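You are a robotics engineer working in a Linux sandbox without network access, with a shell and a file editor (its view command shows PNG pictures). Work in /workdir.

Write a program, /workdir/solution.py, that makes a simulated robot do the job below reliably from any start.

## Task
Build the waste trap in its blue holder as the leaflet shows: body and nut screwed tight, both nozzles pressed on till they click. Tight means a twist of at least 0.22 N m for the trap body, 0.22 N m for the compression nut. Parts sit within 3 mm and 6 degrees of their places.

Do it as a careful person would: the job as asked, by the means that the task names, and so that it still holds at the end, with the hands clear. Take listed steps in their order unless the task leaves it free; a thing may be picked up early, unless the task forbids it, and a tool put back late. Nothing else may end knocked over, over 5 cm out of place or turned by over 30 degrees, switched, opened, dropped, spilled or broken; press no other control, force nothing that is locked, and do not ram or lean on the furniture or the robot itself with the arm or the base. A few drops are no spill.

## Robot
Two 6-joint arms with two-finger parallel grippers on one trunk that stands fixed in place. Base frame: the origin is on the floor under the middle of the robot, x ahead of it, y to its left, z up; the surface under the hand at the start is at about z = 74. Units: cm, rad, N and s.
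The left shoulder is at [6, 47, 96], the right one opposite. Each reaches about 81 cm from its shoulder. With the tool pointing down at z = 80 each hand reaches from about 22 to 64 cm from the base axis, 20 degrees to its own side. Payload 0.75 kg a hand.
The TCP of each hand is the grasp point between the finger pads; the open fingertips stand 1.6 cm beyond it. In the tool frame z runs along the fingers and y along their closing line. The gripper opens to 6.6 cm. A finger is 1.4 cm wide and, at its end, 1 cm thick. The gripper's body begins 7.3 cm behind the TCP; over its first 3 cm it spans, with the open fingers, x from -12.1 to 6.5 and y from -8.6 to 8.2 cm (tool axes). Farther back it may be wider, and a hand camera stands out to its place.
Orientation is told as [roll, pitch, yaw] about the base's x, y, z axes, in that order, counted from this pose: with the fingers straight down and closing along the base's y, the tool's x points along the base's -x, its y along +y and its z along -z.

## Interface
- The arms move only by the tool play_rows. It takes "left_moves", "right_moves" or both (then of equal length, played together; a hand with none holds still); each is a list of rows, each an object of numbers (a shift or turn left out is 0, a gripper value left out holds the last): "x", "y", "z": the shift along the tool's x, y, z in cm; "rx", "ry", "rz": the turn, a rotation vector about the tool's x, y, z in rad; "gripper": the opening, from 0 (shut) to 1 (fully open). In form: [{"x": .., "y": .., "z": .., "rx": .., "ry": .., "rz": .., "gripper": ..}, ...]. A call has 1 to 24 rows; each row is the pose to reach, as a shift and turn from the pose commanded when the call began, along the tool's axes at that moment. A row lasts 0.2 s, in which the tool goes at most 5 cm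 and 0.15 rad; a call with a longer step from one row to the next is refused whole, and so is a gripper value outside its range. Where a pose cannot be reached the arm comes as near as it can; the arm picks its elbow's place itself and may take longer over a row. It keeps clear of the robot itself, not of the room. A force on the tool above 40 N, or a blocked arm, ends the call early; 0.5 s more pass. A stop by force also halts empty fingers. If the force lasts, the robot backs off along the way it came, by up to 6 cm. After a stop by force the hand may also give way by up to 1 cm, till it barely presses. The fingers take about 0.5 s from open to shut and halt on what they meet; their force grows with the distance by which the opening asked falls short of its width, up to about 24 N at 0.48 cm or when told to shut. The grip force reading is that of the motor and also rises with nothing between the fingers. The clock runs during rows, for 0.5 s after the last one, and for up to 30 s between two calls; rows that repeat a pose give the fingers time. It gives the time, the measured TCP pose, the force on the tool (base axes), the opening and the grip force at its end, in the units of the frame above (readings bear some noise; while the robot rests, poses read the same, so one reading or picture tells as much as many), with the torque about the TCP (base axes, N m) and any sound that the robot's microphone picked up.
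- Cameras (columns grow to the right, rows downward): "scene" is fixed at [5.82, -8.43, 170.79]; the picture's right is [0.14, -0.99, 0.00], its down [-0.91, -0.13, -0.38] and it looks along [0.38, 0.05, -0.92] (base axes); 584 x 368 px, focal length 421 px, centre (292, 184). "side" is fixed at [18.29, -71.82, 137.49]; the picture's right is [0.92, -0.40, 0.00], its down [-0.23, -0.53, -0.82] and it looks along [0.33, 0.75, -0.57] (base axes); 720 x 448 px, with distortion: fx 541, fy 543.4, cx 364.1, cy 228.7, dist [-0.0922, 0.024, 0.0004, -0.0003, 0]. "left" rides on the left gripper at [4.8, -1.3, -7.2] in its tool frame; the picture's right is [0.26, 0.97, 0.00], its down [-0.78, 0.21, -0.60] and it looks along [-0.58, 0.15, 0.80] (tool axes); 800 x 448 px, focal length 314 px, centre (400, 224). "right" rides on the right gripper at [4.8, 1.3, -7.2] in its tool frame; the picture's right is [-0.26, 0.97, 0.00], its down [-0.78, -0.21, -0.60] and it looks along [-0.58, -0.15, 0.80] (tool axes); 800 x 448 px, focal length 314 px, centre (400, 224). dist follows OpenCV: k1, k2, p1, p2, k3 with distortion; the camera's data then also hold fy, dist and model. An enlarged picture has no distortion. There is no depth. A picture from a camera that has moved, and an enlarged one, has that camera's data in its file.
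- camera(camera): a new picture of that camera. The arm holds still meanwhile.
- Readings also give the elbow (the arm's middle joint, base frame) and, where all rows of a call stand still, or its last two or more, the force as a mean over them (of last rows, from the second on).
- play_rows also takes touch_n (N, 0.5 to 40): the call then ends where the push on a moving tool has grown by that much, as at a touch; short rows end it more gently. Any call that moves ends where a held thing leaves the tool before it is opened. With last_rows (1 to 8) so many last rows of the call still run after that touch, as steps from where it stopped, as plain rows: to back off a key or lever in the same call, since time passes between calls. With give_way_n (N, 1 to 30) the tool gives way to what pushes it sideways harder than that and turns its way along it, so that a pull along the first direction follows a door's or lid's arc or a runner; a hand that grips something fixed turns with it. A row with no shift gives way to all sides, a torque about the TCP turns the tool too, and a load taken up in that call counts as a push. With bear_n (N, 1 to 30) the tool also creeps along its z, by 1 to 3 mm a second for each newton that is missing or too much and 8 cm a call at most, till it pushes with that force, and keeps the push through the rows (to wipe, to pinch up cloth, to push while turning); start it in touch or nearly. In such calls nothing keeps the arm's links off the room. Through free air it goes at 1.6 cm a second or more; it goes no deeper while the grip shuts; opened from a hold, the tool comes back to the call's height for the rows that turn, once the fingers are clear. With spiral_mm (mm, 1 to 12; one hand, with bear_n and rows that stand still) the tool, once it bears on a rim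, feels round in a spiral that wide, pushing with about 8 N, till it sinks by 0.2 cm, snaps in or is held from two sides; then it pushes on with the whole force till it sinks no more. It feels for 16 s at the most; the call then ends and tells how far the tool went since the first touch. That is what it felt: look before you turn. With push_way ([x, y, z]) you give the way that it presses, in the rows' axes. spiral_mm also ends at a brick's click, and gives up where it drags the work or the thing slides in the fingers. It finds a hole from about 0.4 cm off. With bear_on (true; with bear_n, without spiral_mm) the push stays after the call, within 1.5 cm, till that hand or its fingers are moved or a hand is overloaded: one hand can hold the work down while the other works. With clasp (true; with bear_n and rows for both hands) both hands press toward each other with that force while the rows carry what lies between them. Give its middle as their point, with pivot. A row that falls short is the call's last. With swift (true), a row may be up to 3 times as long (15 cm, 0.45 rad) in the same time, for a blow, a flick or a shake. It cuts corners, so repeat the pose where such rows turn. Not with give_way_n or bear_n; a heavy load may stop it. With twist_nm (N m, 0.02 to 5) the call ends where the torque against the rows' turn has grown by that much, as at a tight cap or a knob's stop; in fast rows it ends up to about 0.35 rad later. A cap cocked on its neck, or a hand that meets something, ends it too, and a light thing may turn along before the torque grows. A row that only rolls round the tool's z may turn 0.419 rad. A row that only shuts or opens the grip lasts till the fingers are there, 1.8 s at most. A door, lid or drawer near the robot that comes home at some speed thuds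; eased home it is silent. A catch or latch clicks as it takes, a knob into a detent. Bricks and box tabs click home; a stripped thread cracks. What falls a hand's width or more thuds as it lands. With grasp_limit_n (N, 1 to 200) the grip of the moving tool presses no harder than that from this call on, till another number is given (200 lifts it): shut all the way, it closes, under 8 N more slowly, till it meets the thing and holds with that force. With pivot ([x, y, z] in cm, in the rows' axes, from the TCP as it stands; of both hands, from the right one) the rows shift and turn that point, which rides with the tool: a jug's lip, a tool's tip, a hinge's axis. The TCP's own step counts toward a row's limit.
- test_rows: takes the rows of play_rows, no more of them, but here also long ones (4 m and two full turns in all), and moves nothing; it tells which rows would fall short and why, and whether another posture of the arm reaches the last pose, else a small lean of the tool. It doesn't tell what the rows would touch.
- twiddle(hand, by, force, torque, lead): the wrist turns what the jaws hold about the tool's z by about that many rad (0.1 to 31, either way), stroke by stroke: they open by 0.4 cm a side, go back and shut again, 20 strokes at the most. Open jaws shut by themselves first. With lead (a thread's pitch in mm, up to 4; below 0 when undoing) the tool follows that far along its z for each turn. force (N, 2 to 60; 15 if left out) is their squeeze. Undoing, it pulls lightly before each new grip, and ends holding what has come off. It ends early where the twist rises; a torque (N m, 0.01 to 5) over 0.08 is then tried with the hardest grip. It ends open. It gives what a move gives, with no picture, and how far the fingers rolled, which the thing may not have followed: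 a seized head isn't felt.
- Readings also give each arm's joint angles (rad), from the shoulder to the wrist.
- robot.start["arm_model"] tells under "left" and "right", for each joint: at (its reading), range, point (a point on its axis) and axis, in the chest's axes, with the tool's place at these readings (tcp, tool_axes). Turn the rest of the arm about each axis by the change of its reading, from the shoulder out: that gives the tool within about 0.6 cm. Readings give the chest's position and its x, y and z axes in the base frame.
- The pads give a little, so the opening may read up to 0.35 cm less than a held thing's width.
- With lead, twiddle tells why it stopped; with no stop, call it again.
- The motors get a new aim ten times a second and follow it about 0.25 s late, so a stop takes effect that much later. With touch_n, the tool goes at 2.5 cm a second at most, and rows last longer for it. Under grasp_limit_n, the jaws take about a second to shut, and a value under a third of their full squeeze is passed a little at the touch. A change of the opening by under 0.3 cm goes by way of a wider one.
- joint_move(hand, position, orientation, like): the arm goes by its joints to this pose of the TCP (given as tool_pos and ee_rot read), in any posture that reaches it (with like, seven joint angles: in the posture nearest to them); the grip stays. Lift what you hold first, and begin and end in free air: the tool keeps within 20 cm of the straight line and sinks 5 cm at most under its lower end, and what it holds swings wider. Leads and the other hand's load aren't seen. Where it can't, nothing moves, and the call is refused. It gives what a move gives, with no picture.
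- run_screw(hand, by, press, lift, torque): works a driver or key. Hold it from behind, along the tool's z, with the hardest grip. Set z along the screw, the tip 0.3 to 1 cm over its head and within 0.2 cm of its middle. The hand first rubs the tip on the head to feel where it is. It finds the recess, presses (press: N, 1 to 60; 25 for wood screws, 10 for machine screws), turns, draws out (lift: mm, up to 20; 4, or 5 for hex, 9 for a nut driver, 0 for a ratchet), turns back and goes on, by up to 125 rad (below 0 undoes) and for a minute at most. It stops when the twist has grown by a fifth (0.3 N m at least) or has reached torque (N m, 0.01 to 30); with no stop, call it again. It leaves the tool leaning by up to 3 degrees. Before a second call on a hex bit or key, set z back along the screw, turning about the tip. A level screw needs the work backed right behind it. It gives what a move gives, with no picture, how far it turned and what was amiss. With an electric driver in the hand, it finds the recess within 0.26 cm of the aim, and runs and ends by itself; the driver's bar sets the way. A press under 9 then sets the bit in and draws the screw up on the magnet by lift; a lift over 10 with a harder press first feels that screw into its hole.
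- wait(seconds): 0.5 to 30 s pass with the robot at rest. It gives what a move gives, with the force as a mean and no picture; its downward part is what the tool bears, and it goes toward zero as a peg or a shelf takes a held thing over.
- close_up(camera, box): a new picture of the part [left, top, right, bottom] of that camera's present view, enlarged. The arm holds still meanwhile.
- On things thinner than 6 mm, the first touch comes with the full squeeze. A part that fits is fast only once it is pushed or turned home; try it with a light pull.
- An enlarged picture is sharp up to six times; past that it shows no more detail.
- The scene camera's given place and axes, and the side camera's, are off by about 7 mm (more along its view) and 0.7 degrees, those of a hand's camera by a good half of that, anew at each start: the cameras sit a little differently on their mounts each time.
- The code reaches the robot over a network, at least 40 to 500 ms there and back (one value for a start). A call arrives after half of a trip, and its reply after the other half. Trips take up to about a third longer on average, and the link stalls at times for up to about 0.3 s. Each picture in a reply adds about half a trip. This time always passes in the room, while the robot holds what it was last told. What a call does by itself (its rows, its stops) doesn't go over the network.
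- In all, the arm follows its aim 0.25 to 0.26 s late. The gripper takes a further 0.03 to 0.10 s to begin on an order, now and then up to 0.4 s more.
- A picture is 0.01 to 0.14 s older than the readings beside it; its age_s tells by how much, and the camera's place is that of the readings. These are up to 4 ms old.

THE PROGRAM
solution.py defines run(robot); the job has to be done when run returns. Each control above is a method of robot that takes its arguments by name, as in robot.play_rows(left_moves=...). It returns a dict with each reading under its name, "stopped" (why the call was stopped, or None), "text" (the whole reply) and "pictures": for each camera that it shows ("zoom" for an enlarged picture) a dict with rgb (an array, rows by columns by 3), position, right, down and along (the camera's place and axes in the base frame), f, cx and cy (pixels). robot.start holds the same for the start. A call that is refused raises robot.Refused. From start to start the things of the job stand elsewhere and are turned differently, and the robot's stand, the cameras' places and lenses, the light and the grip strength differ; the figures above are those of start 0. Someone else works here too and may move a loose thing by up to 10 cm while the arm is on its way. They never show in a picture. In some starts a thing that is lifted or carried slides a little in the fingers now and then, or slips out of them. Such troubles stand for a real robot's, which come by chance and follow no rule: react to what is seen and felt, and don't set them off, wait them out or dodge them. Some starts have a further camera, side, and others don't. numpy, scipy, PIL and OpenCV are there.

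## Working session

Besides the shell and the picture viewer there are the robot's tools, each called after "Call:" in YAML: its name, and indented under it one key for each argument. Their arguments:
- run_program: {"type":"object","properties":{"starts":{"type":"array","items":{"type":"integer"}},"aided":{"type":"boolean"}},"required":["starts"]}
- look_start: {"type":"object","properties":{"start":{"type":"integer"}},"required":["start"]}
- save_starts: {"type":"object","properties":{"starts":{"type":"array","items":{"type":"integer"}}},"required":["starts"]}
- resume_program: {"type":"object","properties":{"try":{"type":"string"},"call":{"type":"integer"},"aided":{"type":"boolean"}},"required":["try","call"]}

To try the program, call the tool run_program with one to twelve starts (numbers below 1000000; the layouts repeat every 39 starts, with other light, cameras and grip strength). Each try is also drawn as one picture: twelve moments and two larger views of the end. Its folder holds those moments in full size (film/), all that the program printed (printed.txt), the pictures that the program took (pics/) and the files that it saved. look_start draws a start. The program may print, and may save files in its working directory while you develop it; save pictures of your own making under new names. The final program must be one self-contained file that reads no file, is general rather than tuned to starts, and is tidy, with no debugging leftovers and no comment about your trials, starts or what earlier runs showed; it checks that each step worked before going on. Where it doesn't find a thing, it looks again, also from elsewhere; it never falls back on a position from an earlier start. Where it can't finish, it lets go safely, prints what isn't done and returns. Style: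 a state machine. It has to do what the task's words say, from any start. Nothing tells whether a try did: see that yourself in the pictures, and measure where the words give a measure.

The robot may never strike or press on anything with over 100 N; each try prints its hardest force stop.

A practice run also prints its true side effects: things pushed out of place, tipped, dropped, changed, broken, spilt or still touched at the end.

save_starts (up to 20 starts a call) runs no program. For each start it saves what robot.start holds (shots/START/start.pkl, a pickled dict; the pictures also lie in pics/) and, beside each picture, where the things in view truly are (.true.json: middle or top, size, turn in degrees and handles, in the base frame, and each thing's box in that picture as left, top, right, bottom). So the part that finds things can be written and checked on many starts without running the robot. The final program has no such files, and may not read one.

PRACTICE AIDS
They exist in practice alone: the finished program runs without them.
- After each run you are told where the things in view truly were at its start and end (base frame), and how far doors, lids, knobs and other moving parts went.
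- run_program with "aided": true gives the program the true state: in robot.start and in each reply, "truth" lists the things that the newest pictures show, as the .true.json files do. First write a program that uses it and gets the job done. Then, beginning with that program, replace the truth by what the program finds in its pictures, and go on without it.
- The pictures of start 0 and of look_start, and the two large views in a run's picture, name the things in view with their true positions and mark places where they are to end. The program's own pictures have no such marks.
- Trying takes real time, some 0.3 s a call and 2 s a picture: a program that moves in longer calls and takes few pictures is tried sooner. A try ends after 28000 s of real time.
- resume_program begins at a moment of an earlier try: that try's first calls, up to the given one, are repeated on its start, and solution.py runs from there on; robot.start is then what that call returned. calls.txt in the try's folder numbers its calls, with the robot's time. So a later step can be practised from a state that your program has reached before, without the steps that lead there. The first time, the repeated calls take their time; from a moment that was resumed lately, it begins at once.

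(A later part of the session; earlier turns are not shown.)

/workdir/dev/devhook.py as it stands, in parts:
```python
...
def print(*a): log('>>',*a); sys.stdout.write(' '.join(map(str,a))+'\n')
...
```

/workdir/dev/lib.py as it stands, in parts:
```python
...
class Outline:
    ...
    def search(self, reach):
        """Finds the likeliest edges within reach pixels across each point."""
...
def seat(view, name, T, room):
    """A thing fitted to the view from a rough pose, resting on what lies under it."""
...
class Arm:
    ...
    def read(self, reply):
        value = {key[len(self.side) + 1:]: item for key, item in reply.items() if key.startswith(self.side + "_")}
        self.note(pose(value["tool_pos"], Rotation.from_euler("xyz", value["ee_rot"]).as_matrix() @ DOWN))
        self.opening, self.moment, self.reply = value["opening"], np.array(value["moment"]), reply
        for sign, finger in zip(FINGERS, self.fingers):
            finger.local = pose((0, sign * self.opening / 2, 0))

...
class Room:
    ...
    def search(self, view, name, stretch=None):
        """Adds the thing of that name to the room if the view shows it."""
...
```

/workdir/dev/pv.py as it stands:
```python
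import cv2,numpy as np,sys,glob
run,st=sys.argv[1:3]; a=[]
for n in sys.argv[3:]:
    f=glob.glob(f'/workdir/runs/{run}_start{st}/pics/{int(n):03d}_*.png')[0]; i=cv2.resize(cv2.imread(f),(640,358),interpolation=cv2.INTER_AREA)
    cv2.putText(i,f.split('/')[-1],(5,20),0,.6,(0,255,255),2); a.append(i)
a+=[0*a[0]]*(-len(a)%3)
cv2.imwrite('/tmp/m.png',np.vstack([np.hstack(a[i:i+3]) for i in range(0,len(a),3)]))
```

View /workdir/runs/052_start395/film.png

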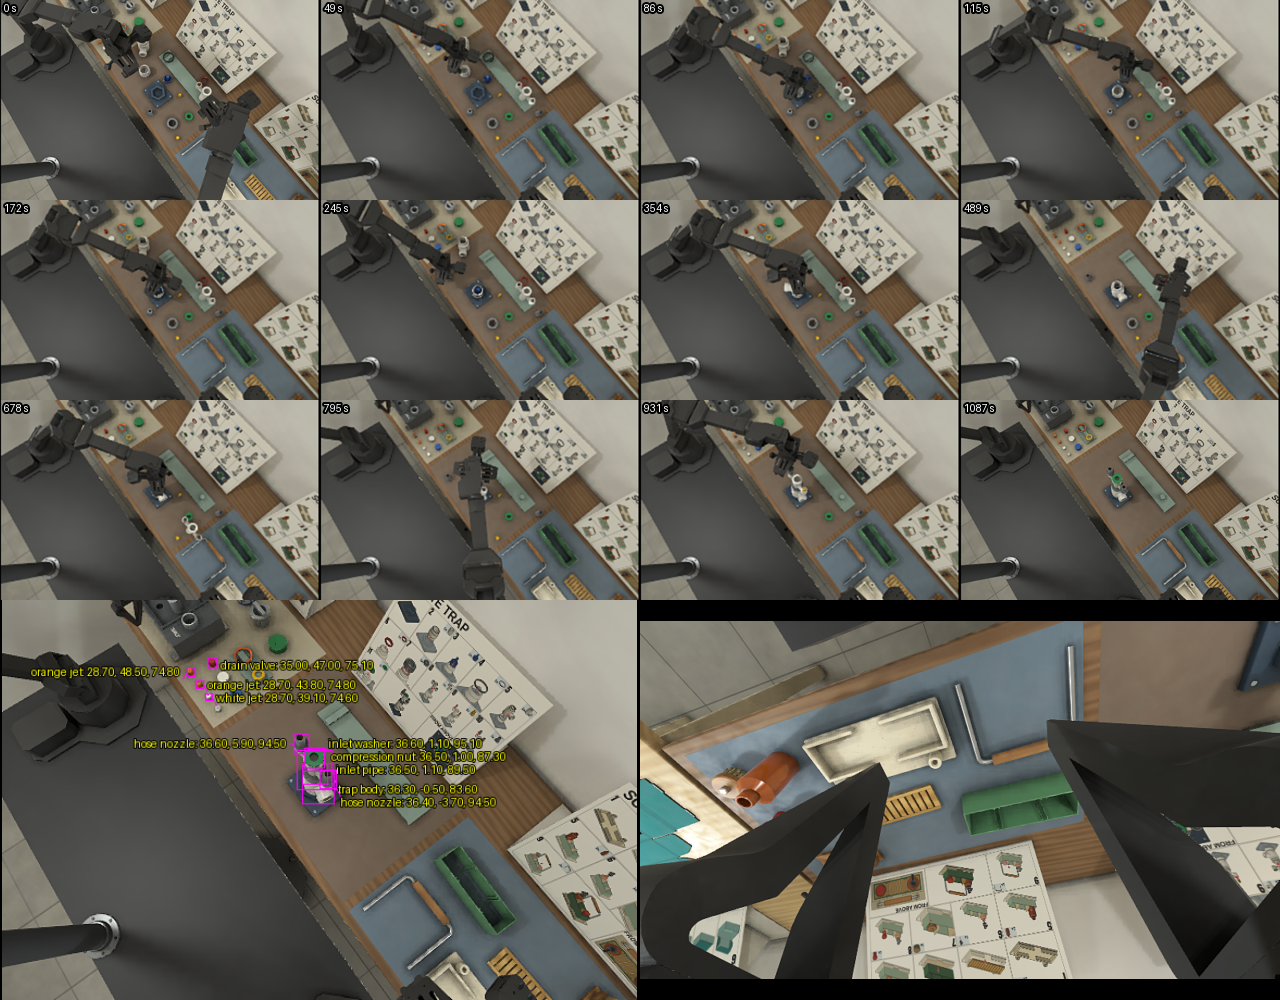

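```bash
cd /workdir; python3 dev/pv.py 052 395 149 151 155 159 161 177 180 194 211 230 258 271
```

```text
(no output)
```

View /tmp/m.png

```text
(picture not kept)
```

```bash
cd /workdir; sed -n 1,130p dev/pb_job.py
```

```text
# ---------------------------------------------------------------- the job

SEEN, PATIENCE, SQUARINGS = 0.2, 10, 5


class Job:
    """The state machine. Each state does its piece of work, checks it, and returns the next state."""

    def __init__(self, robot):
        self.robot = robot
        self.arms = [Arm(robot, side) for side in ("left", "right")]
        self.room = Room(robot, self.arms)
        self.steps, self.setbacks, self.detours, self.squared = list(STEPS), 0, 0, 0
        self.fastened, self.turned = False, 0.0
        self.way, self.part, self.arm = Transfer(0.0), None, None

    def run(self, state):
        while state is not None:
            try:
                state = state()
            except (Trouble, self.robot.Refused) as trouble:
                self.setback(trouble)
                state = self.recover if self.setbacks < PATIENCE + 4 else self.report

    def setback(self, reason):
        """Counts a setback, and shuns the way that has led to it."""
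        print(f"Setback: {reason}")
        self.setbacks += 1
        if self.way.arm:
            self.way.arm.shunned += self.way.ends

    # -------- where things are

    @property
    def step(self):
        return self.steps[0]

    @property
    def base(self):
        return self.room.named(self.step.base)[0]

    def place(self, height, yaw):
        """The pose of the present step's part with its foot at that height on its base."""
        return self.base.T @ pose((self.step.aside, 0, height), rot_z(yaw - heading(self.base.T)))

    def seating(self, part):
        """A part's pose, counted from the base's foot on the axis of the present step's seat."""
        return pose((-self.step.aside, 0, 0)) @ inverse(self.base.T) @ part.T

    def height(self):
        return self.seating(self.part)[2, 3]

    def entered(self, part):
        """Whether a part is at least in the mouth of the present step's seat."""
        T = self.seating(part)
        return (part.name == self.step.name and np.linalg.norm(T[:2, 3]) < 0.8 and lean(T) < 0.35
                and self.step.seat - 0.6 < T[2, 3] < self.step.entry + 0.15)

    def needs_screwing(self):
        return self.step.fastening == "thread" and not self.fastened

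    def home(self):
        """Whether the part sits as deep and as straight as pushing it can bring it."""
        if self.step.fastening == "click":
            return self.fastened
        deep = self.step.rest if self.needs_screwing() else self.step.seat
        return self.entered(self.part) and self.height() < deep + 0.25 and lean(self.seating(self.part)) < 0.1

    def skew(self, step, part):
        """By how much a part is turned from the nearest of a step's yaws."""
        return min(wrap(heading(part.T) - heading(self.room.holder.T) - np.array(step.yaws)), key=abs)

    def aim(self, height):
        """The tool pose that holds the part over its seat, with its foot at that height on its base."""
        return self.place(height, heading(self.way.goal)) @ inverse(self.part.local)

    def nearest_arm(self, point):
        return min(self.arms, key=lambda arm: np.linalg.norm(point - arm.linkage.shoulder))

    # -------- planning

    def planner(self, thing, others=None):
        return Planner(self.arms, self.room.holder, thing, self.room.obstacles(thing) if others is None else others)

    def put_aside(self, thing, *shunned):
        return best_of(self.planner(thing).stagings(self.nearest_arm(self.base.middle).linkage.shoulder, *shunned))

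    def make_room(self):
        """The transfer that takes a part away which the body's outlet would hit, or the grown trap box in."""
        room, levels = self.room, {"holder": 0.0}
        swept = [Thing("body", self.place(self.step.seat, yaw)) for yaw in TURNS]
        grown = room.obstacles(*room.spare())
        for step in STEPS:
            for thing in room.loose(step.name) if step.name != "body" else ():
                if (distance := np.linalg.norm(thing.middle - self.base.middle)) < 20:
                    may_lean = thing.name in RINGS and not thing.sure and distance < 14
                    later = self.planner(thing, grown).picks[0][0] - may_lean if gap(thing, swept) > 0.8 else -np.inf
                    if later < -1.0 and (way := self.put_aside(thing)).score > later + 0.4:
                        return way
            levels[step.name] = levels[step.base] + step.seat
            seated = pose(R=rot_z(ACROSS)) @ pose((step.aside, 0, levels[step.name]))
            grown.append(Thing(step.name, room.holder.T @ seated))
        return None

    def unblock(self, thing, goals, shoulder):
        """The transfer that takes a part away which is in the way of the hand at a thing."""
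        room = self.room
        free = self.planner(thing, room.obstacles(*room.spare())).plan(goals, shoulder)
        blockers = [other for other in room.spare() if free.arm and other is not thing and
                    pick_ease(free.arm, thing, free.hold, [other]) < pick_ease(free.arm, thing, free.hold, []) - 1]
        way = best_of(self.put_aside(other, thing.middle, carry(free.ends[0], -12 * UP)) for other in blockers)
        way.score = min(way.score, free.score) - DETOUR
        return way

    def plan(self):
        """Finds the next transfer: the part to its seat, or first it or another one to a free spot.

        If there is none, the part is marked for a closer look."""
        step, things, turn = self.step, self.room.loose(self.step.name), heading(self.room.holder.T)
        goals = [(0.0, self.place(step.rest, turn + yaw)) for yaw in step.yaws]
        shoulder, may_detour = self.nearest_arm(goals[0][1][:3, 3]).linkage.shoulder, self.detours < 6
        if entered := [thing for thing in things if self.entered(thing)]:
            skew = self.skew(step, entered[0]) if step.name in ("bottom", "pipe") else 0.0
            way = self.planner(entered[0]).direct([(0.0, self.place(step.rest, heading(entered[0].T) - skew))])
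        elif not (way := step.name == "body" and may_detour and self.make_room()):
            planners = [self.planner(thing) for thing in things]
            way = best_of(planner.direct(goals) for planner in planners)
            if way.score < AWKWARD and may_detour:
                way = best_of(planner.plan(goals, shoulder) for planner in planners)
            if way.score < AWKWARD - DETOUR and may_detour:
```

```bash
cd /workdir; cat > /tmp/by.py <<'E'
import glob,re
rows=[]
for f in sorted(glob.glob('runs/0[2-5]*_start*/log.txt')):
    L=open(f).read().split('\n')
    st=None; touches=[]; seat=[]; tr=[]
    for i,l in enumerate(L):
        m=re.match(r'([a-z_]+) \[(\d+)\] t=\d+ ?(\w*)',l)
        if m: st=(m[1],m[3])
        if st==('insert','body') and '. touch' in l:
            m=re.search(r'\[\s*(\S+)\s+(\S+)\s+([-\d.]+)\s*\] lean (\S+) yaw (\S+)',l); touches.append((float(m[3]),int(m[5])))
        if st==('check','body') and 'seated' in l:
            m=re.search(r'([-\d.]+)\s*\] lean (\S+) yaw (\S+)',l); seat.append((float(m[1]),int(m[3])))
        if st==('check','body') and '. truth' in l:
            m=re.search(r'body \[.*?\] (\S+) t(\S+) y(\S+);',l)
            if m: tr.append((float(m[1]),int(m[3])))
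    if seat: print(f[5:-8],'touch',touches[-1:],'n',len(touches),'seen',seat,'true',tr)
E
python3 /tmp/by.py | tail -130
```

```text
022_start18 touch [(5.23, 104)] n 1 seen [(5.27, 105), (4.47, -81)] true [(80.5, 105), (79.7, -81)]
024_start101 touch [(5.32, 96)] n 1 seen [(5.31, 96), (4.49, -89)] true [(80.5, 97), (79.7, -88)]
024_start78 touch [(5.33, 97)] n 1 seen [(5.36, 97), (4.52, -89)] true [(80.5, 97), (79.7, -89)]
024_start79 touch [(5.36, 96)] n 1 seen [(5.32, 98), (4.53, -88)] true [(80.5, 99), (79.7, -88)]
024_start80 touch [(5.39, 97)] n 1 seen [(5.28, 98), (4.51, -90)] true [(80.5, 97), (79.7, -90)]
024_start81 touch [(5.33, 97)] n 1 seen [(5.31, 97), (4.52, -93)] true [(80.5, 98), (79.7, -93)]
024_start83 touch [(5.32, 97)] n 3 seen [(5.31, 98), (4.49, -87)] true [(80.5, 97), (79.7, -87)]
024_start85 touch [(5.26, 97)] n 1 seen [(5.32, 97), (4.51, -91)] true [(80.5, 97), (79.7, -90)]
024_start86 touch [(5.36, 97)] n 1 seen [(5.35, 97), (4.58, -88)] true [(80.5, 97), (79.7, -89)]
024_start87 touch [(5.31, 97)] n 1 seen [(5.31, 97), (4.51, -92)] true [(80.5, 96), (79.7, -92)]
024_start88 touch [(5.27, 96)] n 1 seen [(5.29, 97), (4.49, -94)] true [(80.5, 97), (79.7, -94)]
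024_start90 touch [(5.25, 97)] n 2 seen [(5.32, 96), (4.49, -90)] true [(80.5, 96), (79.7, -90)]
024_start93 touch [(5.26, 97)] n 1 seen [(5.3, 98), (4.52, -92)] true [(80.5, 97), (79.7, -92)]
026_start118 touch [(5.31, 97)] n 4 seen [(5.31, 97), (4.52, -89)] true [(80.5, 97), (79.7, -89)]
026_start121 touch [(5.32, 97)] n 4 seen [(5.32, 97), (4.53, -95)] true [(80.5, 97), (79.7, -94)]
026_start123 touch [(5.28, 97)] n 3 seen [(5.29, 97), (4.49, -92)] true [(80.5, 97), (79.7, -92)]
026_start124 touch [(5.28, 98)] n 4 seen [(5.31, 98), (4.51, -96)] true [(80.5, 98), (79.7, -95)]
026_start126 touch [(5.36, 97)] n 2 seen [(5.32, 97), (4.49, -90)] true [(80.5, 97), (79.7, -90)]
026_start127 touch [(5.28, 97)] n 2 seen [(5.3, 97), (4.5, -92)] true [(80.5, 97), (79.7, -92)]
026_start128 touch [(5.33, 96)] n 2 seen [(5.35, 96), (4.55, -93)] true [(80.5, 97), (79.7, -92)]
026_start131 touch [(5.24, 96)] n 2 seen [(5.23, 98), (4.45, -92)] true [(80.5, 98), (79.7, -91)]
026_start136 touch [(5.42, 98)] n 5 seen [(5.3, 98), (4.48, -90)] true [(80.5, 97), (79.7, -90)]
026_start137 touch [(5.35, 98)] n 3 seen [(5.27, 98), (4.52, -88)] true [(80.5, 98), (79.7, -88)]
026_start138 touch [(5.33, 97)] n 3 seen [(5.3, 97), (4.52, -91)] true [(80.5, 97), (79.7, -91)]
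028_start195 touch [(5.33, 99)] n 2 seen [(5.3, 99), (4.53, -88)] true [(80.5, 99), (79.7, -88)]
028_start200 touch [(5.38, 100)] n 2 seen [(5.36, 100), (4.54, -87)] true [(80.5, 99), (79.7, -88)]
028_start203 touch [(5.38, 100)] n 3 seen [(5.37, 101), (4.58, -89)] true [(80.5, 100), (79.7, -89)]
028_start206 touch [(5.38, 98)] n 2 seen [(5.35, 98), (4.56, -89)] true [(80.5, 99), (79.7, -88)]
028_start207 touch [(5.26, 99)] n 2 seen [(5.3, 99), (4.49, -91)] true [(80.5, 99), (79.7, -90)]
028_start209 touch [(5.21, 98)] n 3 seen [(5.24, 99), (4.43, -91)] true [(80.5, 100), (79.7, -90)]
028_start210 touch [(5.31, 100)] n 3 seen [(5.29, 99), (4.5, -89)] true [(80.5, 99), (79.7, -90)]
028_start211 touch [(5.37, 99)] n 3 seen [(5.36, 99), (4.53, -90)] true [(80.5, 99), (79.7, -90)]
028_start213 touch [(5.32, 99)] n 2 seen [(5.32, 100), (4.51, -89)] true [(80.5, 100), (79.7, -89)]
028_start215 touch [(5.29, 99)] n 3 seen [(5.28, 99), (4.55, -89)] true [(80.5, 99), (79.7, -90)]
028_start217 touch [(5.29, 100)] n 2 seen [(5.27, 100), (4.47, -90)] true [(80.5, 99), (79.7, -90)]
028_start218 touch [(5.33, 99)] n 3 seen [(5.31, 99), (4.51, -91)] true [(80.5, 100), (79.7, -90)]
034_start274 touch [(5.36, 99)] n 2 seen [(5.32, 99), (4.54, -90)] true [(80.5, 99), (79.7, -90)]
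034_start275 touch [(5.27, 99)] n 3 seen [(5.25, 99), (4.52, -88)] true [(80.5, 99), (79.7, -88)]
034_start276 touch [(5.26, 98)] n 4 seen [(5.33, 99), (4.54, -91)] true [(80.5, 99), (79.7, -90)]
034_start277 touch [(5.32, 99)] n 3 seen [(5.32, 99), (4.51, -91)] true [(80.5, 99), (79.7, -90)]
034_start279 touch [(5.26, 99)] n 3 seen [(5.28, 100), (4.48, -89)] true [(80.5, 99), (79.7, -90)]
034_start280 touch [(5.35, 99)] n 2 seen [(5.35, 99), (4.53, -90)] true [(80.5, 99), (79.7, -90)]
034_start282 touch [(5.31, 99)] n 3 seen [(5.3, 99), (4.49, -90)] true [(80.5, 99), (79.7, -90)]
034_start283 touch [(5.27, 100)] n 5 seen [(5.33, 98), (4.49, -93)] true [(80.5, 97), (79.7, -93)]
034_start286 touch [(5.28, 99)] n 2 seen [(5.3, 99), (4.49, -89)] true [(80.5, 99), (79.7, -89)]
034_start290 touch [(5.27, 98)] n 2 seen [(5.32, 98), (4.49, -93)] true [(80.5, 99), (79.7, -92)]
034_start292 touch [(5.32, 100)] n 5 seen [(5.33, 100), (4.52, -87)] true [(80.5, 100), (79.7, -88)]
034_start294 touch [(5.3, 99)] n 3 seen [(5.3, 99), (4.53, -90)] true [(80.5, 99), (79.7, -90)]
037_start107 touch [(5.37, 99)] n 3 seen [(5.31, 100), (4.55, -86)] true [(80.5, 99), (79.7, -86)]
037_start108 touch [(5.28, 99)] n 2 seen [(5.3, 99), (4.56, -90)] true [(80.5, 99), (79.7, -90)]
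037_start112 touch [(5.31, 98)] n 2 seen [(5.32, 98), (4.57, -20)] true [(80.5, 99), (79.8, -19)]
037_start16 touch [(5.33, 99)] n 3 seen [(5.32, 99), (4.53, -90)] true [(80.5, 99), (79.7, -90)]
037_start19 touch [(5.29, 99)] n 4 seen [(5.32, 99), (4.49, -90)] true [(80.5, 99), (79.7, -89)]
037_start27 touch [(5.32, 99)] n 3 seen [(5.35, 98), (4.53, -91)] true [(80.5, 99), (79.7, -90)]
037_start29 touch [(5.35, 100)] n 5 seen [(5.31, 99), (4.55, -91)] true [(80.5, 99), (79.7, -92)]
037_start30 touch [(5.28, 99)] n 3 seen [(5.28, 99), (4.52, -90)] true [(80.5, 99), (79.7, -90)]
037_start34 touch [(5.29, 99)] n 5 seen [(5.31, 99), (4.86, -21), (4.52, -89)] true [(80.5, 99), (80.1, -20), (79.7, -88)]
037_start68 touch [(5.31, 100)] n 4 seen [(5.32, 99), (4.55, -89)] true [(80.5, 99), (79.7, -89)]
037_start69 touch [(5.26, 99)] n 3 seen [(5.26, 99), (4.71, 103)] true [(80.5, 99), (79.9, 105)]
037_start73 touch [(5.34, 99)] n 3 seen [(5.34, 99), (4.55, -88)] true [(80.5, 99), (79.7, -88)]
038_start112 touch [(5.34, 98)] n 3 seen [(5.33, 98), (4.53, -89)] true [(80.5, 99), (79.7, -88)]
038_start147 touch [(5.37, 99)] n 4 seen [(5.31, 99), (4.53, -89)] true [(80.5, 99), (79.7, -89)]
038_start151 touch [(5.28, 99)] n 6 seen [(5.3, 99), (4.53, -88)] true [(80.5, 99), (79.7, -88)]
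038_start69 touch [(5.28, 99)] n 3 seen [(5.28, 99), (4.53, -90)] true [(80.5, 99), (79.7, -89)]
042_start326 touch [(5.3, 98)] n 3 seen [(5.3, 98), (4.49, -91)] true [(80.5, 99), (79.7, -90)]
043_start326 touch [(5.29, 99)] n 2 seen [(5.26, 98), (4.45, -88)] true [(80.5, 99), (79.7, -88)]
043_start333 touch [(5.31, 99)] n 3 seen [(5.29, 99), (4.52, -89)] true [(80.5, 99), (79.7, -89)]
043_start334 touch [(5.34, 99)] n 2 seen [(5.31, 99), (4.49, -88)] true [(80.5, 99), (79.7, -88)]
043_start335 touch [(5.23, 99)] n 4 seen [(5.32, 98), (4.52, -94)] true [(80.5, 99), (79.7, -93)]
043_start336 touch [(5.27, 99)] n 4 seen [(5.26, 99), (4.49, -90)] true [(80.5, 99), (79.7, -90)]
043_start337 touch [(5.27, 99)] n 2 seen [(5.27, 98), (4.5, -91)] true [(80.5, 99), (79.7, -90)]
043_start338 touch [(5.25, 99)] n 2 seen [(5.31, 99), (4.5, -89)] true [(80.5, 99), (79.7, -89)]
043_start339 touch [(5.3, 99)] n 2 seen [(5.33, 100), (4.5, -89)] true [(80.5, 101), (79.7, -89)]
043_start340 touch [(5.33, 98)] n 2 seen [(5.31, 98), (4.48, -88)] true [(80.5, 99), (79.7, -87)]
043_start341 touch [(5.32, 99)] n 3 seen [(5.27, 99), (4.51, -90)] true [(80.5, 99), (79.7, -90)]
043_start342 touch [(5.3, 99)] n 2 seen [(5.3, 98), (4.54, -91)] true [(80.5, 99), (79.7, -90)]
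043_start343 touch [(5.3, 100)] n 2 seen [(5.32, 100), (4.51, -89)] true [(80.5, 99), (79.7, -89)]
044_start344 touch [(5.26, 99)] n 3 seen [(5.28, 99), (4.5, -88)] true [(80.5, 99), (79.7, -88)]
044_start345 touch [(5.3, 98)] n 3 seen [(5.31, 98), (4.53, -91)] true [(80.5, 99), (79.7, -90)]
044_start346 touch [(5.37, 99)] n 3 seen [(5.35, 98), (4.55, -90)] true [(80.5, 99), (79.7, -90)]
044_start347 touch [(5.32, 99)] n 3 seen [(5.34, 99), (4.53, -91)] true [(80.5, 99), (79.7, -91)]
044_start348 touch [(5.29, 98)] n 3 seen [(5.32, 99), (4.54, -91)] true [(80.5, 99), (79.7, -90)]
044_start349 touch [(5.32, 100)] n 3 seen [(5.31, 100), (4.54, -92)] true [(80.5, 99), (79.7, -92)]
044_start350 touch [(5.34, 98)] n 2 seen [(5.33, 98), (4.52, -89)] true [(80.5, 99), (79.7, -88)]
044_start351 touch [(5.31, 99)] n 2 seen [(5.34, 99), (4.53, -90)] true [(80.5, 99), (79.7, -90)]
044_start352 touch [(5.31, 99)] n 3 seen [(5.33, 99), (4.49, -90)] true [(80.5, 99), (79.7, -90)]
044_start353 touch [(5.33, 99)] n 3 seen [(5.25, 99), (4.51, -92)] true [(80.5, 99), (79.7, -91)]
044_start354 touch [(5.23, 99)] n 4 seen [(5.32, 99), (4.5, -90)] true [(80.5, 99), (79.7, -90)]
044_start355 touch [(5.39, 99)] n 2 seen [(5.35, 99), (4.5, -90)] true [(80.5, 99), (79.7, -90)]
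046_start357 touch [(5.29, 100)] n 3 seen [(5.29, 100), (4.53, -89)] true [(80.5, 99), (79.7, -90)]
046_start358 touch [(5.36, 99)] n 3 seen [(5.33, 99), (4.51, -90)] true [(80.5, 99), (79.7, -89)]
046_start360 touch [(5.32, 99)] n 5 seen [(5.27, 99), (4.47, -90)] true [(80.5, 99), (79.7, -90)]
047_start368 touch [(5.39, 99)] n 2 seen [(5.32, 99), (4.54, -88)] true [(80.5, 99), (79.7, -89)]
047_start369 touch [(5.29, 99)] n 3 seen [(5.3, 99), (4.51, -90)] true [(80.5, 99), (79.7, -90)]
047_start370 touch [(5.28, 99)] n 2 seen [(5.3, 100), (4.5, -88)] true [(80.5, 100), (79.7, -88)]
047_start371 touch [(5.31, 99)] n 4 seen [(5.26, 99), (4.51, -90)] true [(80.5, 99), (79.7, -89)]
047_start372 touch [(5.31, 99)] n 5 seen [(5.31, 99), (4.55, -91)] true [(80.5, 99), (79.7, -90)]
047_start374 touch [(5.31, 98)] n 3 seen [(5.28, 98), (4.5, -91)] true [(80.5, 99), (79.7, -90)]
047_start375 touch [(5.33, 100)] n 2 seen [(5.32, 100), (4.51, -89)] true [(80.5, 99), (79.7, -89)]
047_start376 touch [(5.27, 99)] n 3 seen [(5.26, 99), (4.5, -90)] true [(80.5, 99), (79.7, -89)]
047_start377 touch [(5.29, 99)] n 3 seen [(5.3, 99), (4.5, -88)] true [(80.5, 99), (79.7, -88)]
047_start378 touch [(5.3, 98)] n 3 seen [(5.34, 98), (4.49, -91)] true [(80.5, 99), (79.7, -90)]
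047_start379 touch [(5.34, 98)] n 2 seen [(5.31, 99), (4.49, -89)] true [(80.5, 100), (79.7, -88)]
049_start373 touch [(5.24, 99)] n 3 seen [(5.28, 99), (4.47, -88)] true [(80.5, 99), (79.7, -88)]
049_start380 touch [(5.31, 100)] n 2 seen [(5.31, 100), (4.55, -88)] true [(80.5, 99), (79.7, -89)]
049_start381 touch [(5.31, 99)] n 3 seen [(5.29, 99), (4.56, -90)] true [(80.5, 99), (79.7, -90)]
049_start382 touch [(5.32, 100)] n 2 seen [(5.29, 99), (4.5, -88)] true [(80.5, 99), (79.7, -88)]
051_start385 touch [(5.28, 99)] n 4 seen [(5.35, 98), (4.53, -91)] true [(80.5, 99), (79.7, -90)]
051_start393 touch [(5.39, 99)] n 3 seen [(5.32, 100), (4.51, -88)] true [(80.5, 100), (79.7, -88)]
```

```bash
cd /workdir; cat dev/p8_room.py; sed -n 1,140p dev/p2_fit.py
```

```text
# ---------------------------------------------------------------- what is known of the room

PARTS = ("pipe", "body", "bottom", "nut", "nozzle", "nozzle", "catcher", "seal", "cone", "washer", "valve", "valve")
# Stretches of the table, counted from the holder, on which things are looked for.
STRETCH = {"board": ((11, -6), (23, 6)), "leaflet": ((24, -20), (40, 20))}
BENCH = ((-14, -40), (29, 40))
FOUND = 0.3


class Room:
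    """The things on the bench, as the scene camera and the hands' cameras have shown them."""

    def __init__(self, robot, arms):
        self.robot, self.arms, self.things, self.holder, self.tumbled = robot, arms, [], None, set()
        self.scene, self.gains = Frame(camera_pose(robot.start["pictures"]["scene"])), np.ones(3)

    def named(self, name):
        return [thing for thing in self.things if thing.name == name]

    def without(self, *left_out):
        return [thing for thing in self.things if thing not in left_out]

    def loose(self, name=None):
        """The things, of that name or of any, that are neither fixed nor built in."""
        return [thing for thing in self.things
                if name in (None, thing.name) and not thing.built and thing.name not in ("holder", "mat")]

    def spare(self):
        """The parts that aren't built in yet."""
        return [thing for thing in self.loose() if thing.name in PARTS]

    def obstacles(self, *left_out):
        """What a hand must keep clear of, with the work of others beside the mat and the arms' own plinth."""
        around = [Thing("neighbours", self.holder.T), Thing("plinth", np.eye(4))]
        return self.without(*left_out, *self.named("mat")) + around

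    def in_sight(self):
        """Everything that a picture may show."""
        return self.things + [finger for arm in self.arms for finger in arm.fingers]

    def stretch(self, name):
        return self.holder.T[:2, 3] + np.array(STRETCH.get(name, BENCH))

    def overview(self):
        """A sharp view of the bench from the scene camera. The first one begins with finding the holder."""
        whole = self.robot.camera(camera="scene")["pictures"]["scene"]
        if self.holder is None:
            self.gains = mat_gains(whole, self.scene, spread_points((33, -14), (55, 18), 0.7))
            merit, holder = find(View(whole, self.scene, self.gains), "holder", (20, -30), (65, 30), [])
            if merit < FOUND:
                raise Trouble("the holder doesn't show")
            self.holder, self.things = holder, [holder, Thing("mat", np.eye(4), holder)]
        view = View(whole, self.scene)
        pixels = view.project(spread_points(*self.stretch("bench"), 2.0))
        pixels, size = pixels[view.holds(pixels, 0)], view.size / 3
        low, span = pixels.min(axis=0), np.ptp(pixels, axis=0)
        corners = itertools.product(*(np.linspace(a, a + max(b - c, 0), int(b / c) + 1)
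                                      for a, b, c in zip(low, span, size)))
        boxes = [np.r_[corner, corner + size].tolist() for corner in np.minimum(list(corners), view.size - size)
                 if ((pixels > corner) & (pixels < corner + size)).all(axis=1).sum() > 8]
        tiles = [self.robot.close_up(camera="scene", box=box)["pictures"]["zoom"] for box in boxes]
        view = View(mosaic(whole, tiles), self.scene, self.gains)
        view.expose(self.things)
        return view

    def search(self, view, name, stretch=None):
        """Adds the thing of that name to the room if the view shows it."""
        stretch = self.stretch(name) if stretch is None else stretch
        merit, thing = find(view, name, *stretch, self.things, name in self.tumbled)
        if merit < 0.45 and name in ("pipe", "body", "bottom"):
            again = find(view, name, *stretch, self.without(*self.named("leaflet")), name in self.tumbled, 14)
            merit, thing = max((merit, thing), again, key=lambda result: result[0])
        if merit < (FOUND if name in PARTS else 0.15):
            return None
        self.things.append(thing)
        return thing

    def missing(self):
        wanted = ("board", "leaflet") + PARTS
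        return [name for i, name in enumerate(wanted) if len(self.named(name)) <= wanted[:i].count(name)]

    def register(self, arm, view, shown):
        """Searches for the hand's pose in a view, again and again till the things bear one out. Gives its merit."""
        room, best = self.in_sight(), (-1.0, None)
        for seed in range(6):
            arm.doubt()
            spread = arm.tool.spread
            arm.tool.spread = spread * (1 + seed) ** 1.5
            align(view, shown, room, arm.tool, seed)
            fit([view], shown, room, frames=[arm.tool])
            merit = np.mean(sorted(agreement(view, thing, room) for thing in shown)[-4:])
            best = max(best, (merit, arm.tool.T), key=lambda result: result[0])
            if merit > 0.3:
                break
        arm.tool.local, arm.tool.spread = best[1], spread
        return best[0]

    def calibrate(self, overview):
        """Ties the scene camera, both hands and all things together. The hands must face the bench."""
        shown = self.without(*self.named("mat"))
        for thing in shown:
            thing.doubt(3.0, *((0.01, 0.001) if thing.name in FURNITURE else (0.05, 0.02)), 0.1)
        self.scene.believe([0.7] * 3 + [0.012] * 3)
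        fit([overview], shown, self.things, (5, 3))
        views = [overview]
        for arm in self.arms:
            picture = self.robot.camera(camera=arm.side)["pictures"][arm.side]
            mat = carry(self.holder.T, spread_points((-11, -23), (20, 23), 0.8) - TABLE * UP)
            arm.gains = mat_gains(picture, arm.camera, mat, shown + arm.fingers)
            views.append(View(picture, arm.camera, arm.gains))
            arm.find_fingers(views[-1])
            if self.register(arm, views[-1], shown) < 0.25:
                raise Trouble(f"the {arm.side} hand's picture doesn't match the bench")
            views[-1].expose(self.in_sight())
        fit(views, shown, self.in_sight(), (6, 4, 3))
        for arm in self.arms:
            arm.learn()
        self.scene.believe(None)
        self.holder.believe(None)
        return views

    def revise(self, view):
        """Looks in a view for the loose things that it doesn't bear out, and for those that are missing."""
        for thing in self.loose():
            if not thing.parent and agreement(view, thing, self.in_sight()) < 0.15:
                self.things.remove(thing)
                if not self.search(view, thing.name):
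                    self.things.append(thing)
        for name in self.missing():
            self.search(view, name)

    def look(self, arm, *loosened):
        """Takes a picture from a hand, and fits that hand and the things in view to it.

        The loosened things keep the doubt that they were given; the others hardly move."""
        view = arm.view()
        view.expose(self.in_sight())
        eye = view.camera.T
        shown = [thing for thing in self.without(*self.named("mat"))
                 if 0 < (thing.middle - eye[:3, 3]) @ eye[:3, 2] < 45]
        for thing in self.without(*loosened):
            thing.trust()
        arm.doubt()
        if np.abs(arm.q - arm.fitted_at).max() > 0.25:
            align(view, [thing for thing in shown if thing is not arm.held], self.in_sight(), arm.tool)
        fit([view], shown, self.in_sight())
        arm.learn()
        return view

    def pin(self, view, thing):
        """Tries four times the doubt on a thing just fitted to a view, and gives the better agreement."""
        room = self.in_sight()
        near = agreement(view, thing, room), 0.05, thing.local
        thing.spread = 16 * thing.spread
        starts, results = guesses(view, [thing], room, thing), [near]
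        align(view, [thing], room, thing)
        for thing.local in [thing.local] + starts:
            fit([view], [thing], room, (6, 4, 3), [thing])
            surprise = thing.drift() @ np.linalg.solve(thing.spread, thing.drift())
            results.append((agreement(view, thing, room), -0.003 * surprise, thing.local))
        merit, _, thing.local = max(results, key=lambda result: result[0] + result[1])
        return merit


# ---------------------------------------------------------------- fitting shapes to pictures

class Frame:
    """A pose on a parent frame, or in the base frame. With a solid, it is a thing in the room.

    Its spread tells how far a fit may move it from its mean. With no spread it is fixed."""

    def __init__(self, local, parent=None, solid=None):
        self.local, self.parent, self.solid, self.fitted_spread = local, parent, solid, None
        self.believe(None)

    @property
    def T(self):
        return self.parent.T @ self.local if self.parent else self.local

    def chain(self):
        return self.parent.chain() + [self] if self.parent else [self]

    def hang(self, parent):
        """Makes the frame ride on another one from now on, where it is."""
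        self.local, self.parent = inverse(parent.T) @ self.T if parent else self.T, parent
        self.believe(None)

    def believe(self, spread):
        """Takes six standard deviations in the frame's own axes, or their covariance."""
        self.mean = self.local
        self.spread = np.diag(np.square(spread)) if np.ndim(spread) == 1 else spread

    def drift(self):
        return twist(inverse(self.mean) @ self.local)


# For each paint: the range of its log brightness, its two tints, and how far these scatter.
PAINTS = {
    MAT: (4.2, 4.8, 0.103, -0.006, 0.015),
    SLATE: (3.7, 4.7, -0.083, -0.003, 0.02),
    SAGE: (4.4, 5.1, 0.005, 0.028, 0.01),
    WHITE: (4.75, 5.6, 0.038, 0.002, 0.014),
    GREY: (4.1, 4.95, 0.007, -0.002, 0.013),
    YELLOW: (4.3, 5.2, 0.36, 0.073, 0.045),
    RED: (3.8, 4.8, 0.36, -0.14, 0.05),
    GREEN: (3.7, 4.7, -0.083, 0.225, 0.05),
    BLUE: (3.4, 4.8, -0.31, -0.05, 0.06),
    BLACK: (2.0, 4.0, 0.03, 0.003, 0.025),
    STEEL: (4.7, 5.7, 0.01, 0.0, 0.03),
}
MAT_COLOUR, WHITE_TINT = np.array([112.0, 94.0, 80.0]), np.float32([1.06, 1.0, 0.94])
USUAL_LIGHT = {MAT: 4.62, SLATE: 4.35, SAGE: 4.9, WHITE: 5.08}


def shades(rgb):
    """Log brightness and two tints of colours."""
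    r, g, b = np.moveaxis(rgb, -1, 0)
    total = r + g + b + 24
    return np.stack([np.log(total / 3), (r - b) / total, (g - (r + b) / 2) / total], axis=-1)


def likeness(shade, paint, shadow=0.0):
    """From 0 to 1: how well shades suit a paint, which may lie in so deep a shadow."""
    low, high, a, b, scatter = PAINTS[paint]
    off = ((np.maximum(low - shadow - shade[..., 0], 0) + np.maximum(shade[..., 0] - high, 0)) / 0.15) ** 2
    off = off + ((shade[..., 1] - a) ** 2 + 2 * (shade[..., 2] - b) ** 2) / scatter ** 2
    return 1 / (1 + (off / 5) ** 2)


class View:
    """A picture and the frame of its camera. The gains undo that camera's brightness and colour cast.

    Where the picture is overexposed, it is taken to show white plastic."""

    def __init__(self, picture, camera, gains=(1, 1, 1)):
        self.camera, self.f = camera, picture["f"]
        self.centre = np.array([picture["cx"], picture["cy"]]) - 0.5
        rgb = picture["rgb"] * np.float32(gains)
        white = (rgb / WHITE_TINT).max(axis=2, keepdims=True) * WHITE_TINT
        self.rgb = cv2.GaussianBlur(np.where(picture["rgb"] > 247, white, rgb), (0, 0), 0.6)
        self.size = np.array(self.rgb.shape[1::-1])
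        self.shade, self.maps = shades(self.rgb), {}

    def expose(self, room):
        """Brings the picture to the brightness that the paints of the known things usually have."""
        pixels = np.mgrid[8:self.size[0]:20, 8:self.size[1]:20].reshape(2, -1).T
        paint = cast([(thing.solid, thing.T) for thing in room], self.camera.T[:3, 3], self.rays(pixels))[2]
        light = lookup(self.shade, pixels)[:, 0]
        lack = np.concatenate([np.zeros(9)] + [usual - light[paint == known] for known, usual in USUAL_LIGHT.items()])
        self.rgb = self.rgb * np.float32(np.exp(np.clip(np.median(lack), -0.5, 0.5)))
        self.shade, self.maps = shades(self.rgb), {}

    def map(self, paint, blur=0):
        """Where the picture has that paint."""
        if (paint, blur) not in self.maps:
            self.maps[paint, blur] = (cv2.GaussianBlur(self.map(paint), (0, 0), blur) if blur
                                      else likeness(self.shade, paint).astype(np.float32))
        return self.maps[paint, blur]

    def project(self, points):
        local = carry(inverse(self.camera.T), points)
        return self.centre + self.f * local[..., :2] / np.maximum(local[..., 2:], 1e-3)

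    def rays(self, pixels):
        local = np.column_stack([(pixels - self.centre) / self.f, np.ones(len(pixels))])
        return unit(local) @ self.camera.T[:3, :3].T

    def holds(self, pixels, margin=3):
        return ((pixels > margin) & (pixels < self.size - 1 - margin)).all(axis=-1)


def camera_pose(picture):
    axes = np.column_stack([picture[k] for k in ("right", "down", "along")])
    return pose(picture["position"], Rotation.from_matrix(axes).as_matrix())


def lookup(image, pixels):
    """The image's values at any array of pixels, with the channels last."""
    count = pixels.size // 2
    flat = np.zeros((count // 256 + 1, 256, 2), np.float32)
    flat.reshape(-1, 2)[:count] = pixels.reshape(-1, 2)
    found = cv2.remap(image, flat, None, cv2.INTER_LINEAR, borderMode=cv2.BORDER_REPLICATE)
    found = found.reshape(flat.size // 2, -1)
    return found[:count].reshape(*pixels.shape[:-1], found.shape[1])


class Outline:
    """Points on the edges of one thing that a view should show, and where it does show them."""

    def __init__(self, view, thing, room, spacing=7.0):
        self.view, self.thing = view, thing
        T, eye = thing.T, view.camera.T[:3, 3]
        self.eye = carry(inverse(T), eye)
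        self.gap = spacing * np.linalg.norm(self.eye - thing.solid.middle) / view.f
        points, tangents = thing.solid.edges(self.eye, self.gap)
        pixels = view.project(carry(T, points))
        self.kept = np.flatnonzero(view.holds(pixels))
        self.points, self.pixels = points[self.kept], pixels[self.kept]
        if not len(self.kept):
            return
        along = unit(view.project(carry(T, self.points + 0.01 * tangents[self.kept])) - self.pixels)
        self.across = np.column_stack([-along[:, 1], along[:, 0]])
        sides = np.vstack([self.pixels + s * self.across for s in (0, -1.0, 1.0)])
        depth, normal, paint, index = (a.reshape(3, len(along), *a.shape[1:]) for a in
```

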